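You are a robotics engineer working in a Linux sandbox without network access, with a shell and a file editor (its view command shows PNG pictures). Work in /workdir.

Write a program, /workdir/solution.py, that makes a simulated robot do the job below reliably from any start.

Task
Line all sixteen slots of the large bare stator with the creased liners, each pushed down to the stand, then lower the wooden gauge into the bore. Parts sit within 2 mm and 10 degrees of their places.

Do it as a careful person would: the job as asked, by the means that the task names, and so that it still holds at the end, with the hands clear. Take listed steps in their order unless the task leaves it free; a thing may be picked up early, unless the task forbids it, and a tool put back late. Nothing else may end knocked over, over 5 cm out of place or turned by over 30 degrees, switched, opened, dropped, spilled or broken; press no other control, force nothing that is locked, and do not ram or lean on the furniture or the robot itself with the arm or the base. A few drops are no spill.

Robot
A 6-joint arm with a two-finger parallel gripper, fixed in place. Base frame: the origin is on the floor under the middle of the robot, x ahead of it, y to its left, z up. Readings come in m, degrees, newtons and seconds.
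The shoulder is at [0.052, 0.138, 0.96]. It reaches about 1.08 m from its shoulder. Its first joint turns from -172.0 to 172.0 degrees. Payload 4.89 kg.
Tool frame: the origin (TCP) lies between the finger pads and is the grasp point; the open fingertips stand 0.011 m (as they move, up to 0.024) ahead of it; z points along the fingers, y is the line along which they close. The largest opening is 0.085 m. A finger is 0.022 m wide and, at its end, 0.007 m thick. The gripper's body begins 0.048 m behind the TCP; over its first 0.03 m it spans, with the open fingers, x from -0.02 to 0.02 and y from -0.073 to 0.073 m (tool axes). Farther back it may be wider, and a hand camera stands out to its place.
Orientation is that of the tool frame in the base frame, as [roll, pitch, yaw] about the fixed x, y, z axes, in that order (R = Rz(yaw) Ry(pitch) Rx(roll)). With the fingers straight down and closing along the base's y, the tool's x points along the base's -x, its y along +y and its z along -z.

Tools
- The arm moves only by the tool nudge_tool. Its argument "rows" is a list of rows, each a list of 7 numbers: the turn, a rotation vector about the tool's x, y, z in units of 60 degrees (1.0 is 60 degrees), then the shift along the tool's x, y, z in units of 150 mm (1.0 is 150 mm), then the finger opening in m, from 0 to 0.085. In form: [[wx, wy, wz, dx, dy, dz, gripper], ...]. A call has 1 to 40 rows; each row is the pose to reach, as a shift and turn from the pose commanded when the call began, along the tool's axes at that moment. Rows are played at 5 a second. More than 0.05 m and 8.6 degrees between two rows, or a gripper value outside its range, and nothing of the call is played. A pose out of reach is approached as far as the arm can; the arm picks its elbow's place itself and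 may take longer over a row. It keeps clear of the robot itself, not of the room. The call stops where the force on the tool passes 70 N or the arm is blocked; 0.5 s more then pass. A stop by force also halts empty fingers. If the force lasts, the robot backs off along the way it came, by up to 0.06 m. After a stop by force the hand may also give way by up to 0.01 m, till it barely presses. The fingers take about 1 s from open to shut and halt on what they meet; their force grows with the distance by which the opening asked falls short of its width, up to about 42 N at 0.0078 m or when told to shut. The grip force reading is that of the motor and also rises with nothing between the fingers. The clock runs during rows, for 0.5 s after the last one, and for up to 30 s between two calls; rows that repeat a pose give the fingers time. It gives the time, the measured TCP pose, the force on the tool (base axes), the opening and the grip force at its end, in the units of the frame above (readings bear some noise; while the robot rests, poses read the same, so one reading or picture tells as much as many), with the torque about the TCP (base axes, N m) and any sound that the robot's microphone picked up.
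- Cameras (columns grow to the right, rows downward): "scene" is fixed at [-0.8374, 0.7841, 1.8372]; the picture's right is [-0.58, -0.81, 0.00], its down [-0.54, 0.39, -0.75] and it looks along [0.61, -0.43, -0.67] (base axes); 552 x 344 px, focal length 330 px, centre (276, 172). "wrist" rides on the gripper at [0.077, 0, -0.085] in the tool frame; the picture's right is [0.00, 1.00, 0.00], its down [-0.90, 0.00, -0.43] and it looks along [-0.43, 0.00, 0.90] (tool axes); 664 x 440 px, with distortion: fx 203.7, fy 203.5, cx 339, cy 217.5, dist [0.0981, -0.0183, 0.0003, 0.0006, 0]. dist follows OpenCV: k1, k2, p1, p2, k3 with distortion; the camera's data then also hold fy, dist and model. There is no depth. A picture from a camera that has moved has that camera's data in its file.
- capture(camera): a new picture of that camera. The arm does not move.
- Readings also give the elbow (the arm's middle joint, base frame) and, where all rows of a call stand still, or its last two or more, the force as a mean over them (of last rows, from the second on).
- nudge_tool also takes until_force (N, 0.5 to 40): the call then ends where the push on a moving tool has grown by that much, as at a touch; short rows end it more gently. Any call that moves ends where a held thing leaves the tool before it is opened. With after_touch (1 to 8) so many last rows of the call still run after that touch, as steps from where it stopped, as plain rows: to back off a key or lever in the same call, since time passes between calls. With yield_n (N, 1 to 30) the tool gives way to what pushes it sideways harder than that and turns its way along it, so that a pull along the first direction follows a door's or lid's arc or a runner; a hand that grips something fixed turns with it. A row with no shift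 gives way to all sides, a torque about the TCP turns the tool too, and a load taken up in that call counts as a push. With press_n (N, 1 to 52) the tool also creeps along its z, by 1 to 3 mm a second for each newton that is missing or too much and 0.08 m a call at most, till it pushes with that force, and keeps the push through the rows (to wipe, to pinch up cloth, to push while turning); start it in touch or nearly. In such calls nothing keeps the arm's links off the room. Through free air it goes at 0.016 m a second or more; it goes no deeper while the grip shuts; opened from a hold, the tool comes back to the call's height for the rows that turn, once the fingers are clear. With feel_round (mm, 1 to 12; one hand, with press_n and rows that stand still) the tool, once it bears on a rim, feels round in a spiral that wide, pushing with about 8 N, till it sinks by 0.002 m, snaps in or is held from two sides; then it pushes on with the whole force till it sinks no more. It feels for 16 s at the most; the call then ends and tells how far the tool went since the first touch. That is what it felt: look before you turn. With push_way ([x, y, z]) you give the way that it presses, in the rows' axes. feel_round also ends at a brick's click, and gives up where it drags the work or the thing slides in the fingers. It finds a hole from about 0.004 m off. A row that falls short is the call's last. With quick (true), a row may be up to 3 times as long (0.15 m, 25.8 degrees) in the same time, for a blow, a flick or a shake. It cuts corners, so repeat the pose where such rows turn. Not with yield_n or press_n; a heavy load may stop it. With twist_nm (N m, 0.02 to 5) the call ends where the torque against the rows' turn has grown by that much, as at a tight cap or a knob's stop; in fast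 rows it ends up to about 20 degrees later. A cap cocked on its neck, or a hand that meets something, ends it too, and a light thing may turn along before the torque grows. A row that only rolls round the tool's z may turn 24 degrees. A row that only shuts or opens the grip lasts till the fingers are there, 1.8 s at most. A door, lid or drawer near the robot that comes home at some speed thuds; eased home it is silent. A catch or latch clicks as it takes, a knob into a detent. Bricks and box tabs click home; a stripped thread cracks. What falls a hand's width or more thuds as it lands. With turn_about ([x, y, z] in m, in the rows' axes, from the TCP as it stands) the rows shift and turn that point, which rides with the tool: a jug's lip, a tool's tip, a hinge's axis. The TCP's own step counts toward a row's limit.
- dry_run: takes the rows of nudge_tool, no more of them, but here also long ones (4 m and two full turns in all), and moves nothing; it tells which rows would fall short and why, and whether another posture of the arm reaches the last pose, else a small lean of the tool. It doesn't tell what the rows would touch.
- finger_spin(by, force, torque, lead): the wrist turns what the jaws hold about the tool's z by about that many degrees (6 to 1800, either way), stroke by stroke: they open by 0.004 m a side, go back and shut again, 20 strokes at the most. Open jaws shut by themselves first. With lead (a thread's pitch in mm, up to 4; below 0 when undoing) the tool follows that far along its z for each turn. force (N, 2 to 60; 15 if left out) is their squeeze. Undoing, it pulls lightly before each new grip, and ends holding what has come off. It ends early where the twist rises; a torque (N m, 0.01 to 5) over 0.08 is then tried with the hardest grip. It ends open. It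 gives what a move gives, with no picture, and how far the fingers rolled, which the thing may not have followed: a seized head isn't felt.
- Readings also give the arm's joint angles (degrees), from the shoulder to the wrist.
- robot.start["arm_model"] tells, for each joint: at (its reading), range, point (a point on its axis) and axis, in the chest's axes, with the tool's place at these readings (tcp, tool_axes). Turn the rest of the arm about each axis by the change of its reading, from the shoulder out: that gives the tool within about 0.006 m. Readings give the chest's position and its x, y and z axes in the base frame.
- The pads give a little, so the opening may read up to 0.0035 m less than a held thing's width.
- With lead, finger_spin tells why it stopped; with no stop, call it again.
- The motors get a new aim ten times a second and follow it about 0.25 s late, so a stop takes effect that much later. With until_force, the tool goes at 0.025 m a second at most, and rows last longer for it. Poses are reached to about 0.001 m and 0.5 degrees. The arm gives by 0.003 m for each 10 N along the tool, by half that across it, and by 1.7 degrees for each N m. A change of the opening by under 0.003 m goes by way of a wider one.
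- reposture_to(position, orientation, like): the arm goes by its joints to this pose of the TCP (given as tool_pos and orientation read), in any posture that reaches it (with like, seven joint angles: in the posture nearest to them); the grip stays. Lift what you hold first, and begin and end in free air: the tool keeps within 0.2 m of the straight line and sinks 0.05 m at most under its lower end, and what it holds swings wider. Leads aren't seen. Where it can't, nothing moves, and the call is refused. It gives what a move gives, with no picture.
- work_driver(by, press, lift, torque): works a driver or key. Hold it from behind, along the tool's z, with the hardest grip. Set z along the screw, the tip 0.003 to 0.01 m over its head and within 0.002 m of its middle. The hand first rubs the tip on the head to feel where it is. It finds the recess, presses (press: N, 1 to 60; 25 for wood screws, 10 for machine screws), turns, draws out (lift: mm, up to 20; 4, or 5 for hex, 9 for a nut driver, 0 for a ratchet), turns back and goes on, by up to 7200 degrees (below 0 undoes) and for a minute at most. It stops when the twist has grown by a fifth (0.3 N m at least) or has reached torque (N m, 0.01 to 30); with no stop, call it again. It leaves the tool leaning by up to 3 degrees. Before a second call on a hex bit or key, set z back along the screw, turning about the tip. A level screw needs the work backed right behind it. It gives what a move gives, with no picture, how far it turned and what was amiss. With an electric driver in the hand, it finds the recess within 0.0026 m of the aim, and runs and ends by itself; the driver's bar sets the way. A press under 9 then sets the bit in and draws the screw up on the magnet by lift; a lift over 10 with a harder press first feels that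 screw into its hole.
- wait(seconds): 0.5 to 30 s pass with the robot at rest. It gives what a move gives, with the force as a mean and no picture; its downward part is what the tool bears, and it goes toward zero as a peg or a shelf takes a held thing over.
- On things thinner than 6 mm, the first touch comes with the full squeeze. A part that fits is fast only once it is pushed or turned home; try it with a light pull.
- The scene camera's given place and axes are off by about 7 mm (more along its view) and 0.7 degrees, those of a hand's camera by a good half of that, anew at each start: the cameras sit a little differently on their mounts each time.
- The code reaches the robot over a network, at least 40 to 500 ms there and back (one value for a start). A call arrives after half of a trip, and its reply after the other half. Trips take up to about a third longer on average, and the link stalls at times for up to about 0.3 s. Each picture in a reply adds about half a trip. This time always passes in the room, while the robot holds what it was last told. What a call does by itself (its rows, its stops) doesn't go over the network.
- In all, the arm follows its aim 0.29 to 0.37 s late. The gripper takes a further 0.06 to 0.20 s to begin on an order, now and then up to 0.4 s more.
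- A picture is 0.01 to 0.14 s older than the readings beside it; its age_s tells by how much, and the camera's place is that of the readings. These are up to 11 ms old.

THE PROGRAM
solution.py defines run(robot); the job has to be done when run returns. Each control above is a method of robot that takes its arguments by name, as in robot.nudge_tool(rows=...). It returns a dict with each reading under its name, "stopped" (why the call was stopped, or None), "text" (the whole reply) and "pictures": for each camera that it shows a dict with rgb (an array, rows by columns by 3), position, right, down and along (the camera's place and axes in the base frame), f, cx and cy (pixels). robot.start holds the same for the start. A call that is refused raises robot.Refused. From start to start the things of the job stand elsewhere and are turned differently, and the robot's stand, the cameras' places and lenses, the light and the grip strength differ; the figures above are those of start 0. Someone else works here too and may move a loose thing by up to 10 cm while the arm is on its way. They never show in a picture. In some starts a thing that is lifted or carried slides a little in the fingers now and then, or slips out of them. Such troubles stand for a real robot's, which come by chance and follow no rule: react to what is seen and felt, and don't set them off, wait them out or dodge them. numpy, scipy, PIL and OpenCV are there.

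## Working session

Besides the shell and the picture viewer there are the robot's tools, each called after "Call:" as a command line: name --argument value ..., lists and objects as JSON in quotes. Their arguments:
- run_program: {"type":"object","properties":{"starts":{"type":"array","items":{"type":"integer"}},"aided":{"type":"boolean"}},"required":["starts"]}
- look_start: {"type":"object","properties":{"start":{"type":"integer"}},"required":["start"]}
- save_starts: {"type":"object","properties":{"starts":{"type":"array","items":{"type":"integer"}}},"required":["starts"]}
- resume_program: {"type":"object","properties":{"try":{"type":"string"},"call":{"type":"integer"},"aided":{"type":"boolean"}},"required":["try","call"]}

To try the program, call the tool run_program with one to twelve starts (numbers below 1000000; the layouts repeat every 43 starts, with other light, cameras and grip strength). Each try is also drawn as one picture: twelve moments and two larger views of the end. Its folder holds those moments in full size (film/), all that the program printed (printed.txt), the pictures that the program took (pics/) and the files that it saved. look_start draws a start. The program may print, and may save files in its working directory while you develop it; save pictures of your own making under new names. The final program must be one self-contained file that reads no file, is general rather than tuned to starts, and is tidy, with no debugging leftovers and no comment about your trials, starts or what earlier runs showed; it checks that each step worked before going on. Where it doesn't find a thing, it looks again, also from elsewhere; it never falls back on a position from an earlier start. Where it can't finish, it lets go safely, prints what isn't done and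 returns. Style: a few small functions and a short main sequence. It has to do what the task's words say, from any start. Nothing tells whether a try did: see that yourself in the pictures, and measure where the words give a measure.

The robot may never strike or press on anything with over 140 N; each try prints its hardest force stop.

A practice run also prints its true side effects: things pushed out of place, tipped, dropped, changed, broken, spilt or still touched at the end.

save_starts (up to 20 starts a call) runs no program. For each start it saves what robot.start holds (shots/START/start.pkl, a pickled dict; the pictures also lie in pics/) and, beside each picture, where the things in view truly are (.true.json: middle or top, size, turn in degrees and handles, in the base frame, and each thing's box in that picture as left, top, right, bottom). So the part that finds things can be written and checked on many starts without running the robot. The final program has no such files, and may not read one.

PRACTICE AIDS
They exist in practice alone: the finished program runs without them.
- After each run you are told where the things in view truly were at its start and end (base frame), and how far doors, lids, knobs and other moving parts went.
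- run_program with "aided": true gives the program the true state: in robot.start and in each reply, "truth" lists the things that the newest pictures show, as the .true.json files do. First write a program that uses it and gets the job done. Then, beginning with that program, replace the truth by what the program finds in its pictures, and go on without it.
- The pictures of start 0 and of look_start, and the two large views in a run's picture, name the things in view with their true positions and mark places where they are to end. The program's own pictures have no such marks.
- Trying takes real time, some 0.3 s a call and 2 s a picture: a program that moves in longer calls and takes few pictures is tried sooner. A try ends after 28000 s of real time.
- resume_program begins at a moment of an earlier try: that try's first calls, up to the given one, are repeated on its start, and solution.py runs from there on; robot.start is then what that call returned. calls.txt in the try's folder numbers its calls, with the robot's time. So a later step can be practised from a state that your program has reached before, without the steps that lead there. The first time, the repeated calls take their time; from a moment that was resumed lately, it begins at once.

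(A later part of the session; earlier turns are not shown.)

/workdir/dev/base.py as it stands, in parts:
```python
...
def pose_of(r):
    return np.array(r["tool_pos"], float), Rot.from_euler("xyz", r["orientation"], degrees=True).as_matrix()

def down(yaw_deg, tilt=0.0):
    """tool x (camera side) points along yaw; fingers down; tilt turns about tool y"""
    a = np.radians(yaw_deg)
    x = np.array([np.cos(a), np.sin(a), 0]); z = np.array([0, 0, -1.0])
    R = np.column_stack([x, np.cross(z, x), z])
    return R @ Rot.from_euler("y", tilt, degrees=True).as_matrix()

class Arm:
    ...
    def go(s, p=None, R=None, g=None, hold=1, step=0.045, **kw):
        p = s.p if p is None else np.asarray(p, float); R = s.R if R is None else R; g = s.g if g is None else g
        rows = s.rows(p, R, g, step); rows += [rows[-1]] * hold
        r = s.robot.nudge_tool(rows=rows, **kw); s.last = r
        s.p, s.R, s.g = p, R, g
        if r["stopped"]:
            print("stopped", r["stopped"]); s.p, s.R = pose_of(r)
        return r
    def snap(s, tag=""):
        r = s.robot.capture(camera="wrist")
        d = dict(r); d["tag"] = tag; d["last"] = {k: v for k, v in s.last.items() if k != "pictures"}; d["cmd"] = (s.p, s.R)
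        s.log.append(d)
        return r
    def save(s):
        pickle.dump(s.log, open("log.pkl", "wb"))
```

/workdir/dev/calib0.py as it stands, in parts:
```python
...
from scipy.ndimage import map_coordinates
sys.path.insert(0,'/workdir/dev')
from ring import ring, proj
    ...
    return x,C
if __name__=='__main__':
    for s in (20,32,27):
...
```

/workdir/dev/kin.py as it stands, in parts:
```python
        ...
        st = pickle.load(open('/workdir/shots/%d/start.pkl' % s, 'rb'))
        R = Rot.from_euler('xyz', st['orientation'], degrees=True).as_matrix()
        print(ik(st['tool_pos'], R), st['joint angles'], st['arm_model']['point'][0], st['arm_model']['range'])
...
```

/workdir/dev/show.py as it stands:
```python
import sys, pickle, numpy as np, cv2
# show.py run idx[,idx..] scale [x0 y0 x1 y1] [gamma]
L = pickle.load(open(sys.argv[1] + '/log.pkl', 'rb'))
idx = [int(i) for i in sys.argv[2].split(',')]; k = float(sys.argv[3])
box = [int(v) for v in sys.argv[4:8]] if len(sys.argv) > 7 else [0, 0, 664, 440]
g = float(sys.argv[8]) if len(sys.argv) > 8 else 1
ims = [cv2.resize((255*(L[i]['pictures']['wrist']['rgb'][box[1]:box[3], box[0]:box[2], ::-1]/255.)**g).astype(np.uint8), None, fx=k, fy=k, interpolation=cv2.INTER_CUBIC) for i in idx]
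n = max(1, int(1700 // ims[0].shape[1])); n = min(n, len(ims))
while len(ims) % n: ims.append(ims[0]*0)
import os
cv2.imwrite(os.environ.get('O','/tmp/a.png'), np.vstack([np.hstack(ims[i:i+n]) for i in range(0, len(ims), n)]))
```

View /tmp/a.png

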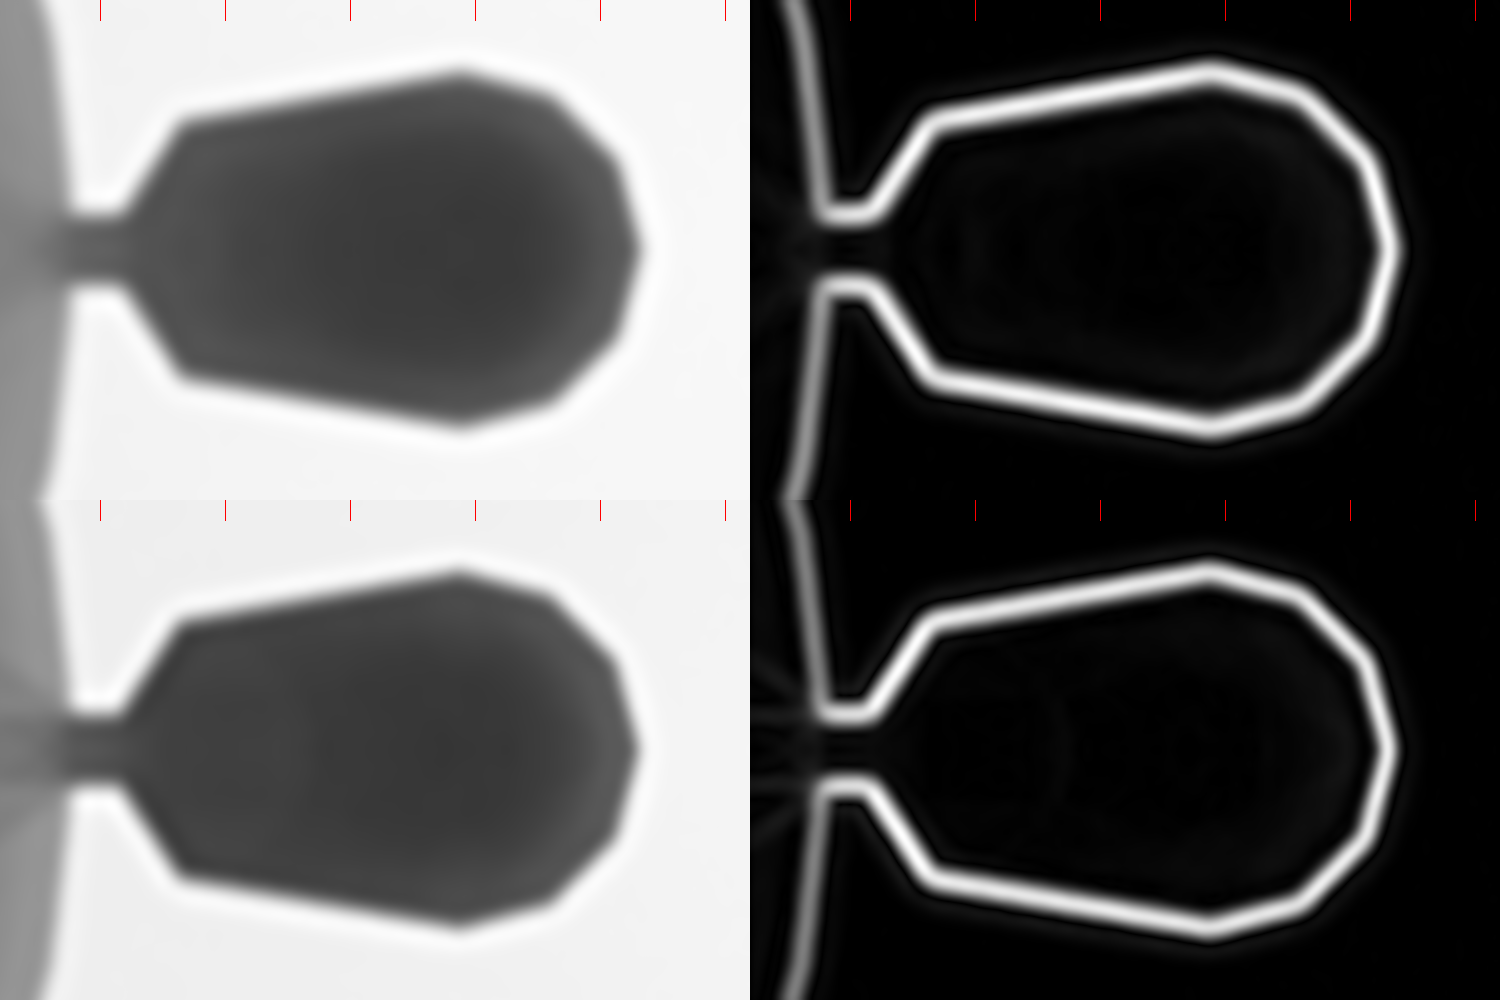

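View /tmp/b.png

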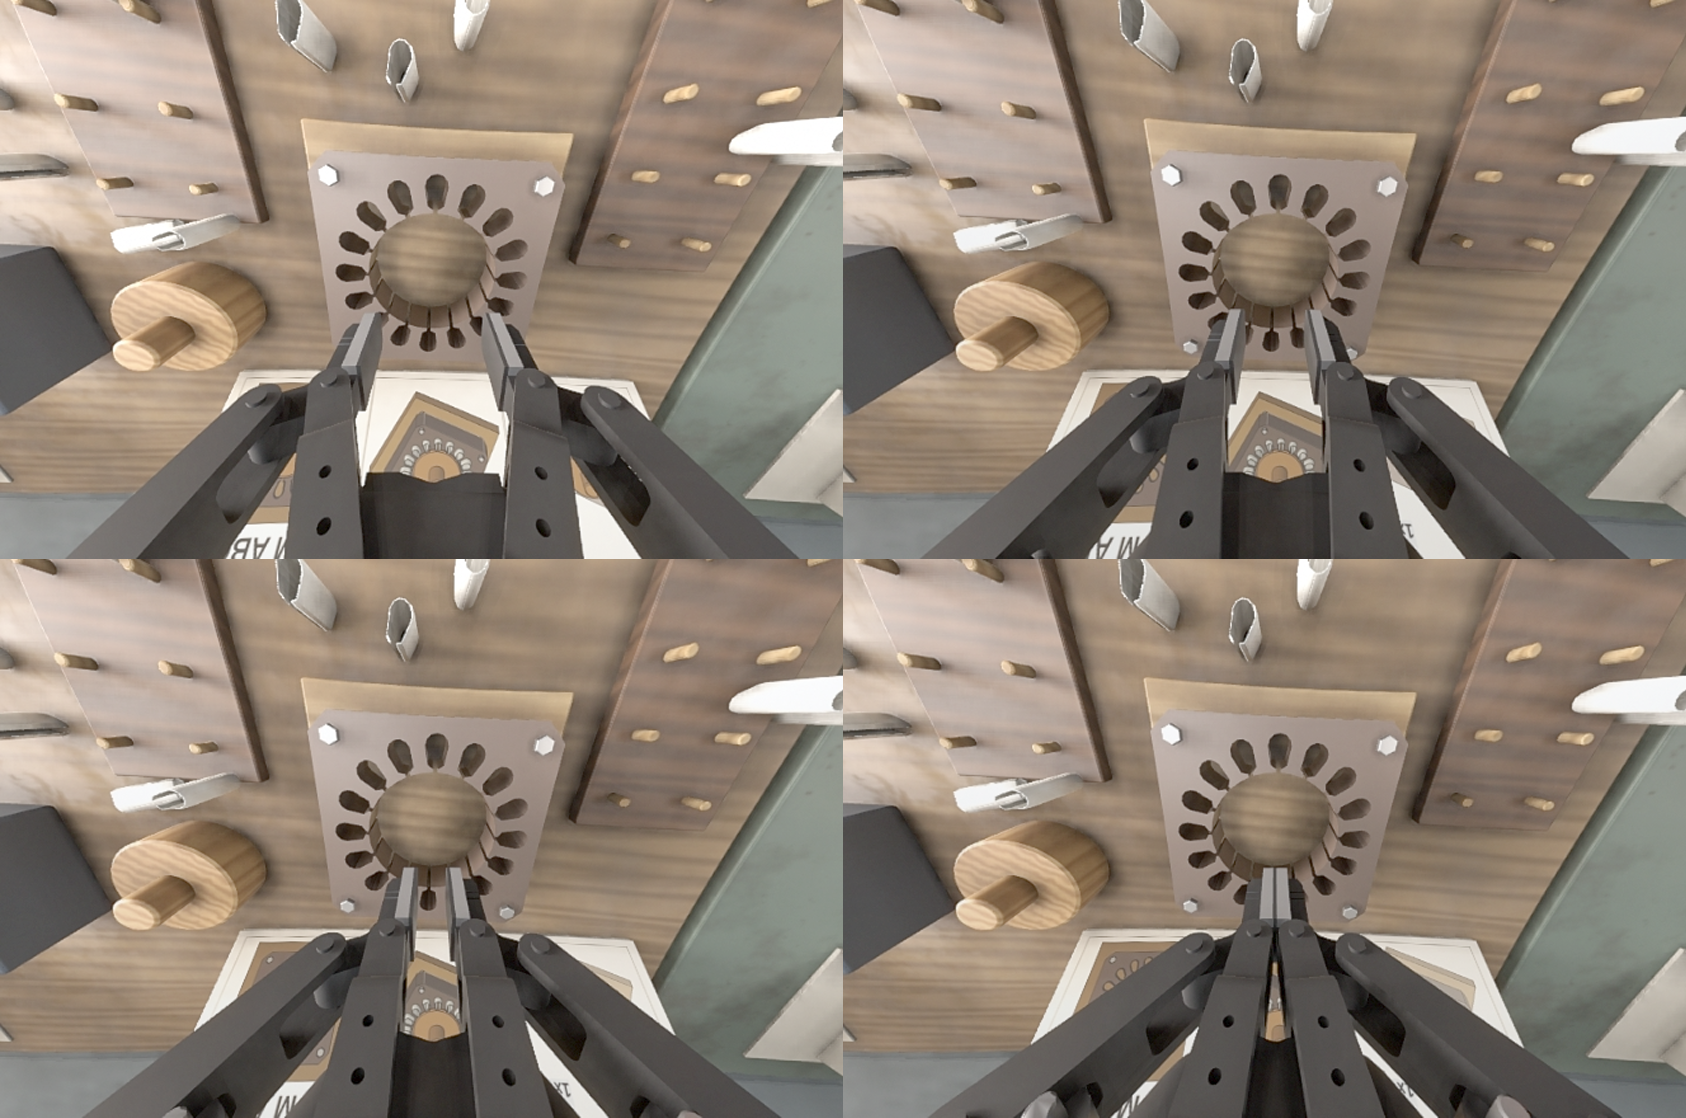

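```bash
cd /workdir; cat dev/base.py > solution.py; cat >> solution.py <<'EOF'

CAM = np.array([0.077, 0, -0.085])
def run(robot):
    a = Arm(robot)
    z = np.array([0, 0, 1.0])
    def tr(r, p):
        t = min(r["truth"], key=lambda t: np.linalg.norm(np.array(t["centre"]) - p))
        return t["centre"], t["yaw"], t["tilt"]
    def rep(tag, p):
        r = a.snap(tag); print(len(a.log) - 1, tag, a.g, a.last["gripper_width"], a.last["gripper_force"], a.last["contact_force"], tr(r, p))
    for (x, y, yaw), turn in [((0.588, -0.119, -77), 180), ((0.647, -0.147, 93), 11), ((0.478, -0.257, -108), -90), ((0.426, -0.31, 166), 45)]:
        p = np.array([x, y, 0.765]); R = down(yaw + turn)
        a.go(p + 0.13 * z, g=0.03)
        a.go(p + 0.13 * z, R)
        a.go(p + 0.06 * z - 0.077 * R[:, 0]); rep("top", p)
        a.go(p + 0.06 * z - 0.04 * R[:, 0]); rep("top", p)
        a.go(p + 0.06 * z); rep("above", p)
        a.go(p + (0.025 - 0.015 + 0.024) * z, hold=2); rep("around", p)
        for g in ([0.0125, 0.009, 0.0] if turn in (180, 11) else [0.017, 0.013, 0.0]):
            a.go(g=g, hold=5); rep("grip", p)
        a.go(a.p + 0.03 * z); rep("lifted", p)
        a.go(a.p - 0.027 * z)
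        r = a.go(a.p - 0.006 * z, step=0.001, until_force=2); print(r["text"][-300:].replace("\n", " | "), r["tool_pos"], r["contact_force"]); a.p, a.R = pose_of(r)
        for k in range(4):
            r = a.go(a.p - 0.0015 * z, hold=2); print("push", r["tool_pos"], r["contact_force"], a.p.round(4))
        a.go(a.p + 0.006 * z, hold=1); rep("pushed", p)
        a.go(g=0.03, hold=5); a.go(a.p + 0.05 * z); rep("left", p)
    a.save()
EOF
```

```text
(no output)
```

Call:
run_program --starts '[32]' --aided true

```text
start 32: the program ran to its end; ended at 164 s after 116 calls; force stops 0; side effects: none; picture: runs/009_start32/film.png
truly, at the start (base frame, m): creased slot liner middle [0.647, -0.147, 0.765], turned 93.0 degrees; creased slot liner middle [0.588, -0.119, 0.765], turned -77.0 degrees; creased slot liner middle [0.476, -0.374, 0.765], turned 115.0 degrees; creased slot liner middle [0.689, -0.21, 0.765], turned -113.0 degrees; creased slot liner middle [0.656, -0.233, 0.779], turned -96.0 degrees; creased slot liner middle [0.426, -0.31, 0.765], turned 166.0 degrees; creased slot liner middle [0.429, -0.402, 0.765], turned 119.0 degrees; creased slot liner middle [0.478, -0.257, 0.765], turned -108.0 degrees; creased slot liner middle [0.349, -0.461, 0.779], turned -82.0 degrees; creased slot liner middle [0.449, -0.543, 0.779], turned 61.0 degrees; creased slot liner middle [0.482, -0.329, 0.765], turned -28.0 degrees; creased slot liner middle [0.304, -0.584, 0.765], turned 1.0 degrees; creased slot liner middle [0.343, -0.605, 0.765], turned -154.0 degrees; creased slot liner middle [0.234, -0.483, 0.765], turned -31.0 degrees; creased slot liner middle [0.288, -0.459, 0.779], turned 46.0 degrees; creased slot liner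 middle [0.414, -0.603, 0.746], turned -30.0 degrees
truly, at the end (base frame, m): creased slot liner middle [0.645, -0.147, 0.765], turned 95.0 degrees; creased slot liner middle [0.588, -0.119, 0.765], turned -77.0 degrees; creased slot liner middle [0.476, -0.374, 0.765], turned 115.0 degrees; creased slot liner middle [0.689, -0.21, 0.765], turned -113.0 degrees; creased slot liner middle [0.649, -0.211, 0.763], turned -137.0 degrees; creased slot liner middle [0.426, -0.31, 0.765], turned 168.0 degrees; creased slot liner middle [0.429, -0.402, 0.765], turned 119.0 degrees; creased slot liner middle [0.478, -0.257, 0.765], turned -108.0 degrees; creased slot liner middle [0.349, -0.461, 0.779], turned -82.0 degrees; creased slot liner middle [0.449, -0.543, 0.779], turned 61.0 degrees; creased slot liner middle [0.482, -0.329, 0.765], turned -28.0 degrees; creased slot liner middle [0.234, -0.483, 0.765], turned -31.0 degrees; creased slot liner middle [0.288, -0.459, 0.779], turned 46.0 degrees; wooden bore gauge middle [0.479, -0.63, 0.777], turned -127.0 degrees; large bare stator middle [0.575, -0.441, 0.772], turned -135.0 degrees; liner rack middle [0.361, -0.497, 0.755], turned -134.0 degrees
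force on the tool changed by as much as was asked; the commanded pose now lies on the row's line, as far along as the tool got
 a turn about the tool's z of: [200.0, -140.0] | chest position: [-0.0003, -0.0001, 0.96] | chest axes: [[1.0, 0.0, 0.0], [0.0, 1.0, 0.0], [0.0, 0.0, 1.0]] | stopped in row 6: the force on the tool changed by as much as was asked; the commanded pose now lies on the row's line, as far along as the tool got [0.4782, -0.2574, 0.7983] [-0.6, 0.6, -0.1]
push [0.4783, -0.2574, 0.7983] [-1.5, -0.6, 2.7] [ 0.4782 -0.2574  0.7968]
push [0.4783, -0.2575, 0.7983] [-0.7, 1.3, 7.8] [ 0.4782 -0.2574  0.7953]
push [0.4784, -0.2576, 0.7982] [-1.8, 2.3, 13.1] [ 0.4782 -0.2574  0.7938]
push [0.4787, -0.2578, 0.7982] [-1.6, 1.8, 14.3] [ 0.4782 -0.2574  0.7923]
28 pushed 0.0 0.0198 25.5 [0.1, 0.6, 0.1] ([0.478, -0.257, 0.765], -108.0, 1)
29 left 0.03 0.0295 0.1 [0.4, -0.4, -0.4] ([0.478, -0.257, 0.765], -108.0, 0)
30 top 0.03 0.0295 0.0 [0.7, 0.8, 0.0] ([0.426, -0.31, 0.765], 166.0, 0)
31 top 0.03 0.0295 0.0 [0.4, 0.8, -0.7] ([0.426, -0.31, 0.765], 166.0, 0)
32 above 0.03 0.0295 0.1 [-0.8, 0.3, 0.1] ([0.426, -0.31, 0.765], 166.0, 0)
33 around 0.03 0.0295 0.0 [0.5, 0.2, -1.4] ([0.426, -0.31, 0.765], 166.0, 0)
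34 grip 0.017 0.0181 3.2 [0.0, -0.5, -0.4] ([0.426, -0.31, 0.765], 166.0, 0)
35 grip 0.013 0.0181 11.9 [1.0, -0.4, -0.2] ([0.426, -0.31, 0.765], 166.0, 0)
36 grip 0.0 0.0181 26.1 [-0.2, -0.1, 0.7] ([0.426, -0.31, 0.765], 166.0, 0)
37 lifted 0.0 0.0181 25.6 [0.0, -0.8, 0.4] ([0.426, -0.31, 0.795], 166.0, 0)
stopped stopped in row 5: the force on the tool changed by as much as was asked; the commanded pose now lies on the row's line, as far along as the tool got
w a turn about the tool's z of: [260.0, -80.0] | chest position: [-0.0003, -0.0001, 0.96] | chest axes: [[1.0, 0.0, 0.0], [0.0, 1.0, 0.0], [0.0, 0.0, 1.0]] | stopped in row 5: the force on the tool changed by as much as was asked; the commanded pose now lies on the row's line, as far along as the tool got [0.4264, -0.3102, 0.7993] [-0.4, 0.2, -0.6]
push [0.4265, -0.3103, 0.7993] [0.7, 0.9, 2.9] [ 0.4264 -0.3102  0.7978]
push [0.4266, -0.3105, 0.7992] [-0.6, 1.1, 6.9] [ 0.4264 -0.3102  0.7963]
push [0.4267, -0.3106, 0.7992] [-1.1, 1.7, 11.5] [ 0.4264 -0.3102  0.7948]
push [0.4266, -0.3109, 0.7993] [-2.4, 2.1, 15.5] [ 0.4264 -0.3102  0.7933]
38 pushed 0.0 0.0181 25.7 [0.0, 0.1, 0.6] ([0.426, -0.311, 0.765], 167.0, 1)
39 left 0.03 0.0299 0.0 [-0.9, -0.1, -0.2] ([0.426, -0.31, 0.765], 168.0, 0)
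```

```bash
cd /workdir; grep -v "^stopped\|chest" runs/009_start32/printed.txt | head -42; O=/tmp/b.png python3 dev/show.py runs/009_start32 0,3,7,13,17,27,37,9 2.6 260 130 420 360 0.8
```

```text
0 top 0.03 0.0304 0.1 [-0.2, -0.6, 0.2] ([0.588, -0.119, 0.765], -77.0, 0)
1 top 0.03 0.0304 0.0 [-0.1, 0.2, 0.0] ([0.588, -0.119, 0.765], -77.0, 0)
2 above 0.03 0.0304 0.1 [-0.9, 0.3, 0.3] ([0.588, -0.119, 0.765], -77.0, 0)
3 around 0.03 0.0304 0.0 [0.4, -0.6, 0.5] ([0.588, -0.119, 0.765], -77.0, 0)
4 grip 0.0125 0.0138 2.9 [0.2, 0.2, -0.5] ([0.588, -0.119, 0.765], -77.0, 1)
5 grip 0.009 0.0138 10.4 [-1.2, 0.2, 0.8] ([0.588, -0.119, 0.765], -77.0, 1)
6 grip 0.0 0.0138 26.0 [0.5, 0.1, 0.1] ([0.588, -0.119, 0.765], -77.0, 1)
7 lifted 0.0 0.0138 26.0 [-0.2, -0.1, 0.0] ([0.588, -0.119, 0.796], -77.0, 1)
push [0.5883, -0.1187, 0.7984] [-1.0, -0.5, 2.9] [ 0.5883 -0.1187  0.7969]
push [0.5884, -0.1188, 0.7984] [-0.8, 0.5, 7.8] [ 0.5883 -0.1187  0.7954]
push [0.5885, -0.1189, 0.7984] [-2.0, 1.2, 10.9] [ 0.5883 -0.1187  0.7939]
push [0.5884, -0.1188, 0.7984] [-0.8, 0.7, 14.1] [ 0.5883 -0.1187  0.7924]
8 pushed 0.0 0.0138 26.0 [0.4, -0.7, -0.2] ([0.588, -0.119, 0.765], -77.0, 1)
9 left 0.03 0.0295 0.1 [-0.5, -0.2, -0.6] ([0.588, -0.119, 0.765], -77.0, 0)
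10 top 0.03 0.0301 0.6 [-1.4, 0.5, 4.0] ([0.647, -0.147, 0.765], 93.0, 0)
11 top 0.03 0.0298 0.1 [1.1, 0.2, -0.1] ([0.647, -0.147, 0.765], 93.0, 0)
12 above 0.03 0.0298 0.1 [0.2, -0.6, -0.2] ([0.647, -0.147, 0.765], 93.0, 0)
13 around 0.03 0.0298 0.0 [-0.2, -0.4, -0.2] ([0.647, -0.147, 0.765], 93.0, 0)
14 grip 0.0125 0.0136 2.0 [-0.8, 0.1, 0.5] ([0.645, -0.147, 0.765], 94.0, 2)
15 grip 0.009 0.0136 9.7 [-0.4, -0.3, -0.4] ([0.645, -0.147, 0.765], 94.0, 2)
16 grip 0.0 0.0136 26.3 [0.9, 0.3, 0.6] ([0.645, -0.147, 0.765], 94.0, 2)
17 lifted 0.0 0.0136 26.0 [0.0, -0.9, -0.3] ([0.646, -0.147, 0.795], 95.0, 2)
push [0.6465, -0.1468, 0.8002] [1.1, -0.1, 2.4] [ 0.6464 -0.1467  0.7988]
push [0.6466, -0.1469, 0.8002] [-1.2, 0.5, 7.0] [ 0.6464 -0.1467  0.7973]
push [0.6467, -0.147, 0.8002] [-1.1, 1.3, 8.5] [ 0.6464 -0.1467  0.7958]
push [0.6469, -0.1471, 0.8002] [-3.2, 1.5, 14.0] [ 0.6464 -0.1467  0.7943]
18 pushed 0.0 0.0136 25.7 [-0.4, 0.8, -0.1] ([0.646, -0.147, 0.765], 95.0, 1)
19 left 0.03 0.0294 0.1 [-0.1, 0.5, 0.7] ([0.645, -0.147, 0.765], 95.0, 0)
20 top 0.03 0.0294 0.1 [0.4, -0.4, -0.1] ([0.478, -0.257, 0.765], -108.0, 0)
21 top 0.03 0.0294 0.1 [0.4, 0.4, 0.1] ([0.478, -0.257, 0.765], -108.0, 0)
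22 above 0.03 0.0294 0.1 [0.4, -0.1, -0.2] ([0.478, -0.257, 0.765], -108.0, 0)
23 around 0.03 0.0294 0.1 [-0.1, 0.5, -0.3] ([0.478, -0.257, 0.765], -108.0, 0)
24 grip 0.017 0.0198 6.6 [0.6, 0.4, 0.3] ([0.478, -0.257, 0.765], -108.0, 0)
25 grip 0.013 0.0198 14.7 [-0.4, 0.1, 1.4] ([0.478, -0.257, 0.765], -108.0, 0)
26 grip 0.0 0.0198 25.9 [0.1, 0.0, -0.5] ([0.478, -0.257, 0.765], -108.0, 0)
27 lifted 0.0 0.0198 25.5 [-0.2, 0.4, 0.8] ([0.477, -0.257, 0.795], -108.0, 0)
push [0.4783, -0.2574, 0.7983] [-1.5, -0.6, 2.7] [ 0.4782 -0.2574  0.7968]
push [0.4783, -0.2575, 0.7983] [-0.7, 1.3, 7.8] [ 0.4782 -0.2574  0.7953]
push [0.4784, -0.2576, 0.7982] [-1.8, 2.3, 13.1] [ 0.4782 -0.2574  0.7938]
push [0.4787, -0.2578, 0.7982] [-1.6, 1.8, 14.3] [ 0.4782 -0.2574  0.7923]
28 pushed 0.0 0.0198 25.5 [0.1, 0.6, 0.1] ([0.478, -0.257, 0.765], -108.0, 1)
29 left 0.03 0.0295 0.1 [0.4, -0.4, -0.4] ([0.478, -0.257, 0.765], -108.0, 0)
```

View /tmp/b.png

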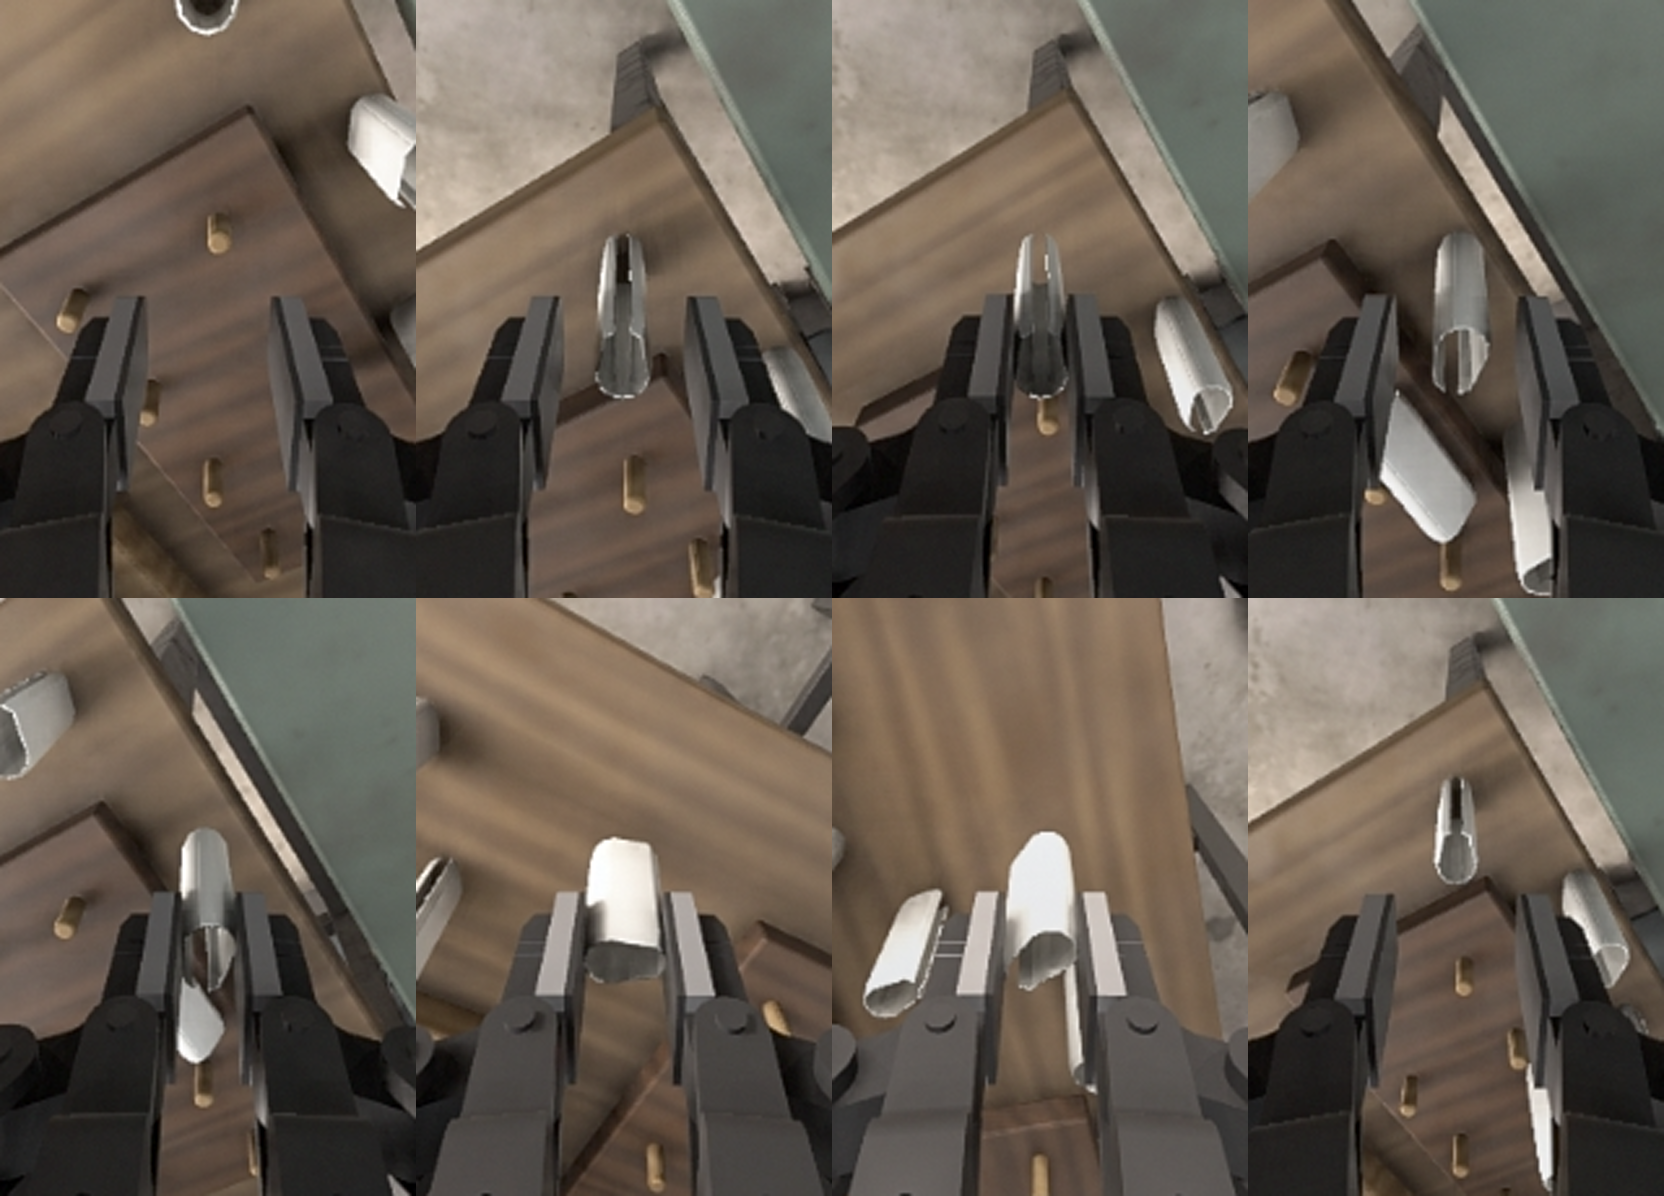

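```bash
cd /workdir; cat > dev/lfit.py <<'EOF'
import sys, pickle, numpy as np, cv2, time
from scipy.spatial.transform import Rotation as Rot
sys.path.insert(0,'/workdir/dev')
MM = 0.001
def mirrored(h): 
    h = np.array(h) * MM
    return np.r_[h, h[-2::-1] * [1, -1]]
LINER = mirrored([(-9.9, 2.0), (-8.05, 4.98), (2.95, 6.95), (6.42, 6.02), (8.97, 3.48), (9.9, 0)])
HALF = 0.025
def frame(p, R):
    T = np.eye(4); T[:3, :3] = R; T[:3, 3] = p; return T
def pose_of(r): return frame(r["tool_pos"], Rot.from_euler("xyz", r["orientation"], degrees=True).as_matrix())
def offset(d):
    d = np.asarray(d, float); T = np.zeros(d.shape[:-1] + (4, 4)); T[..., 3, 3] = 1
    T[..., :3, :3] = Rot.from_rotvec(d[..., 3:6].reshape(-1, 3)).as_matrix().reshape(d.shape[:-1] + (3, 3)); T[..., :3, 3] = d[..., :3]
    return T
class View:
    def __init__(s, c, mount):
        U, _, V = np.linalg.svd(np.column_stack([c['right'], c['down'], c['along']]))
        s.T = frame(c['position'], U @ V) @ offset(mount); s.c = c; s.rgb = c['rgb']
        f = np.sqrt(c['rgb'].astype(np.float32) + 4)
        r, g, b = cv2.split(f)
        ch = [(r + g + b) / 3, 2.0 * (r - b)]
        s.grad = cv2.merge([cv2.Sobel(k, -1, *d, scale=1 / 8) for k in ch for d in ((1, 0), (0, 1))])
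    def pix(s, Q):
        c = s.c; z = np.maximum(Q[..., 2], 1e-3); x, y = Q[..., 0] / z, Q[..., 1] / z
        k1, k2, p1, p2, _ = np.float32(c['dist']); r2 = np.minimum(x * x + y * y, 4); g = 1 + k1 * r2 + k2 * r2 * r2
        return np.stack([c['f'] * (x * g + 2 * p1 * x * y + p2 * (r2 + 2 * x * x)) + c['cx'], c['fy'] * (y * g + p1 * (r2 + 2 * y * y) + 2 * p2 * x * y) + c['cy']], -1).astype(np.float32)
def liner_edges():
    """points, tangents, the two faces beside each, which end (+1, -1, 0)"""
    P, D, F, E = [], [], [], []
    n = len(LINER)
    for i in range(n - 1):
        a, b = LINER[i], LINER[i + 1]; m = int(np.ceil(np.linalg.norm(b - a) / 0.002))
        for f in (np.arange(m) + 0.5) / m:
            for e in (1, -1):
                P.append([*(a + f * (b - a)), e * HALF]); D.append([*(b - a) / np.linalg.norm(b - a), 0]); F.append((i, i)); E.append(e)
    for i in range(n):
        for z in np.linspace(-0.022, 0.022, 12):
            P.append([*LINER[i], z]); D.append([0, 0, 1]); F.append((i, (i - 1) % n)); E.append(0)
    return np.float32(P), np.float32(D), np.array(F), np.array(E)
EP, ED, EF, EE = liner_edges()
side = np.roll(LINER, -1, 0) - LINER
NORM = np.c_[-side[:, 1], side[:, 0]] / np.linalg.norm(side, axis=1)[:, None]
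def visible(eye):
    front = ((eye[:, None, :2] - LINER) * NORM).sum(-1) > 0
    a, b = front[:, EF[:, 0]], front[:, EF[:, 1]]
    slit = (EF == len(LINER) - 1).any(1)
    return np.where(EE == 0, (a != b) | (slit & (a | b)), a | (eye[:, 2:] * EE > HALF))
def edge_terms(v, T):
    M = (np.linalg.inv(v.T) @ T).astype(np.float32); R = M[:, :3, :3].transpose(0, 2, 1)
    eye = -(R @ M[:, :3, 3:])[..., 0]
    vis = visible(eye); use = vis.any(0); vis = vis[:, use]
    Q = EP[use] @ R + M[:, None, :3, 3]
    uv = v.pix(Q); t = v.pix(Q + 0.001 * ED[use] @ R) - uv; L = np.linalg.norm(t, axis=-1) + 1e-6
    g = cv2.remap(v.grad, uv, None, cv2.INTER_CUBIC)
    across = np.hypot(g[..., 0] * t[..., 1] - g[..., 1] * t[..., 0], g[..., 2] * t[..., 1] - g[..., 3] * t[..., 0]) / L
    along = np.hypot(g[..., 0] * t[..., 0] + g[..., 1] * t[..., 1], g[..., 2] * t[..., 0] + g[..., 3] * t[..., 1]) / L
    e = np.maximum(across - 0.5 * along, 0)
    w = vis * L * np.where(EE[use] == 0, 1.5, 1.5)
    return uv, w, e / (e + 0.6)
def score(views, T):
    tot = 0
    for v in views:
        uv, w, e = edge_terms(v, T); tot = tot + (w * e).sum(1) / w.sum(1)
    return tot / len(views)
def fit(views, T0, sig, prior=0.01, n=400, rounds=12, seed=0):
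    rng = np.random.default_rng(seed); sig = np.array(sig, float); free = sig > 0
    m = np.zeros(6); C = np.diag(sig ** 2)
    for k in range(rounds):
        d = rng.multivariate_normal(m, C, n * (3 if k == 0 else 1), method='eigh'); d[0] = m
        s = score(views, T0 @ offset(d)) - prior * ((d[:, free] / sig[free]) ** 2).sum(1)
        top = d[np.argsort(-s)[:n // 10]]
        C = 0.3 * C + 0.7 * np.cov((top - m).T, bias=True) + 0.0 * np.outer(top.mean(0) - m, top.mean(0) - m); m = top.mean(0)
    T = T0 @ offset(m)
    return T, float(score(views, T[None])[0]), m
def draw(v, T, k=6, half=40):
    uv, w, e = edge_terms(v, T[None]); uv = uv[0][w[0] > 0]; e = e[0][w[0] > 0]
    c = np.round((uv.max(0) + uv.min(0)) / 2).astype(int); o = c - half
    im = cv2.warpAffine(v.rgb[..., ::-1], np.float32([[k, 0, -o[0] * k], [0, k, -o[1] * k]]), (2 * half * k,) * 2, flags=cv2.INTER_CUBIC)
    im = (255 * (im / 255.) ** 0.75).astype(np.uint8)
    for q, ee in zip(uv, e): cv2.circle(im, tuple(int(x) for x in np.round((q - o) * k)), 1, (0, 255, 0) if ee > 0.3 else (0, 0, 255), -1)
    return im
def upright(x, y, z, yaw): return frame([x, y, z], Rot.from_euler('z', yaw, degrees=True).as_matrix())
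def desc(T): return np.round(T[:3, 3] * 1000, 1), np.round(Rot.from_matrix(T[:3, :3]).as_euler('xyz', degrees=True), 1)
if __name__ == '__main__':
    np.set_printoptions(suppress=True)
    L = pickle.load(open('runs/009_start32/log.pkl', 'rb')); mount = np.load('runs/008_start32/cal.npy')[:6]
    V = [View(l['pictures']['wrist'], mount) for l in L]; ims = []; D = np.pi / 180
    for j, (x, y, yaw) in enumerate([(0.588, -0.119, -77), (0.647, -0.147, 93), (0.478, -0.257, -108), (0.426, -0.31, 166)]):
        T0 = upright(x, y, 0.765, yaw); i = 10 * j; t = time.time()
        for vs in ([0], [1], [2], [3], [0, 1, 2, 3]):
            T, s, _ = fit([V[i + k] for k in vs], T0, [.002, .002, 0.000, 0, 0, 10 * D], 0.002)
            T2, s2, _ = fit([V[i + k] for k in vs], T0 @ upright(0, 0, 0, 180), [.002, .002, 0, 0, 0, 10 * D], 0.002)
            print(j, vs, *desc(T), round(s, 3), 'flipped', round(s2, 3))
        print('  free z', *desc(fit([V[i + k] for k in vs], T0, [.002, .002, 0.002, D, D, 10 * D], 0.002)[0]), time.time() - t)
        ims += [draw(V[i], T, 5), draw(V[i + 2], T, 5)]
        H = np.linalg.inv(pose_of(L[i + 3]['last'])) @ T; print('  before', *desc(H))
        for k in (4, 6, 7, 8):
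            P = pose_of(L[i + k]['last'])
            Th, s, m = fit([V[i + k]], P @ H, [.0015, .0015, .0005, 2 * D, 2 * D, 4 * D], 0.003)
            print('  hand', k, *desc(np.linalg.inv(P) @ Th), round(s, 3), 'foot', (np.linalg.inv(P) @ Th @ [0, 0, -HALF, 1])[:3].round(4) * 1000)
            if k in (6, 7): ims.append(draw(V[i + k], Th, 5))
    cv2.imwrite('/tmp/a.png', np.vstack([np.hstack(ims[i:i + 4]) for i in range(0, 16, 4)]))
EOF
OMP_NUM_THREADS=1 python3 dev/lfit.py
```

```text
0 [0] [ 587.5 -119.   765. ] [  0.    0.  -76.3] 0.821 flipped 0.623
0 [1] [ 587.5 -118.7  765. ] [  0.    0.  -77.5] 0.72 flipped 0.6
0 [2] [ 587.6 -118.9  765. ] [  0.    0.  -76.2] 0.691 flipped 0.598
0 [3] [ 587.3 -118.7  765. ] [  0.    0.  -75.9] 0.598 flipped 0.488
0 [0, 1, 2, 3] [ 587.5 -118.8  765. ] [  0.    0.  -76.4] 0.697 flipped 0.542
  free z [ 587.5 -119.2  764.4] [ -0.3  -0.4 -77. ] 1.858724594116211
  before [-0.  -0.3 33.2] [-179.9    0.   179.5]
  hand 4 [ 0.  -1.  33.2] [-179.     2.4 -177.3] 0.584 foot [-1.  -0.6 58.2]
  hand 6 [ 0.1  0.1 33.1] [178.3   1.3 177.1] 0.572 foot [-0.5 -0.6 58.1]
  hand 7 [-0.3 -0.2 33.5] [ 179.4    1.  -179.7] 0.572 foot [-0.7 -0.5 58.5]
  hand 8 [ 0.1  0.3 33.2] [178.2   0.8 177.4] 0.585 foot [-0.3 -0.4 58.2]
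1 [0] [ 647.1 -146.9  765. ] [ 0.   0.  92.7] 0.842 flipped 0.669
1 [1] [ 647.3 -146.7  765. ] [ 0.   0.  91.6] 0.704 flipped 0.576
1 [2] [ 646.9 -146.7  765. ] [ 0.   0.  89.4] 0.694 flipped 0.551
1 [3] [ 647. -147.  765.] [ 0.   0.  89.7] 0.635 flipped 0.47
1 [0, 1, 2, 3] [ 647.1 -146.9  765. ] [ 0.   0.  89.6] 0.702 flipped 0.544
  free z [ 647.1 -147.1  764.2] [ 0.1  0.4 89.9] 1.7510292530059814
  before [ 0.1  0.7 35.1] [180.    0.   14.2]
  hand 4 [-0.4 -1.8 35.1] [180.   -0.1  16. ] 0.595 foot [-0.4 -1.8 60.1]
  hand 6 [-0.7 -1.3 35.3] [-178.9    0.1   16.4] 0.605 foot [-0.5 -1.7 60.3]
  hand 7 [-0.3 -0.8 35.2] [-179.1    0.1   16.5] 0.606 foot [-0.2 -1.1 60.2]
  hand 8 [-0.4 -1.1 35.1] [-178.9   -0.4   17.9] 0.616 foot [-0.4 -1.7 60.1]
2 [0] [ 477.6 -257.3  765. ] [   0.     0.  -108.5] 0.821 flipped 0.62
2 [1] [ 478.2 -257.5  765. ] [   0.     0.  -109.5] 0.64 flipped 0.611
2 [2] [ 478.2 -257.5  765. ] [   0.     0.  -108.9] 0.692 flipped 0.665
2 [3] [ 478.1 -257.5  765. ] [   0.     0.  -104.8] 0.617 flipped 0.605
2 [0, 1, 2, 3] [ 477.9 -257.6  765. ] [   0.     0.  -109.7] 0.659 flipped 0.617
  free z [ 478.  -257.6  764.3] [   1.    -0.3 -108.8] 1.6365594863891602
  before [ 0.5 -0.5 33. ] [-180.     0.1  -88.1]
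  hand 4 [ 0.  -0.1 33.6] [179.7   1.1 -91. ] 0.58 foot [ 0.2 -0.5 58.6]
  hand 6 [ 0.6 -1.6 33.1] [-179.2   -2.6  -89.2] 0.588 foot [ 0.2 -0.5 58.1]
  hand 7 [ 0.4 -1.7 33.1] [-179.3   -2.5  -87.4] 0.589 foot [ 0.  -0.6 58.1]
  hand 8 [ 0.4 -1.7 33. ] [-179.6   -2.5  -88.2] 0.587 foot [ 0.2 -0.6 58. ]
3 [0] [ 425.9 -310.4  765. ] [  0.    0.  165.7] 0.814 flipped 0.634
3 [1] [ 426.3 -310.   765. ] [  0.    0.  161.4] 0.67 flipped 0.608
3 [2] [ 426.2 -310.2  765. ] [  0.    0.  162.9] 0.699 flipped 0.637
3 [3] [ 426.5 -310.5  765. ] [  0.    0.  163.7] 0.672 flipped 0.638
3 [0, 1, 2, 3] [ 426.2 -310.4  765. ] [  0.    0.  164.2] 0.694 flipped 0.622
  free z [ 426.2 -310.3  764.9] [ -0.2  -0.  164. ] 1.6170344352722168
  before [ 0.3 -0.5 34.3] [179.9   0.1  46.8]
  hand 4 [-0.4 -0.3 35. ] [179.7   0.8  47.8] 0.638 foot [-0.3  0.1 60. ]
  hand 6 [-0.2 -0.3 34.9] [179.4   0.5  45.9] 0.622 foot [-0.2  0.  59.9]
  hand 7 [-0.  -0.5 34.9] [179.6   0.8  46.6] 0.599 foot [ 0.1 -0.2 59.9]
  hand 8 [-0.4 -0.5 34.9] [178.8   1.3  45.5] 0.624 foot [-0.4  0.3 59.9]
```

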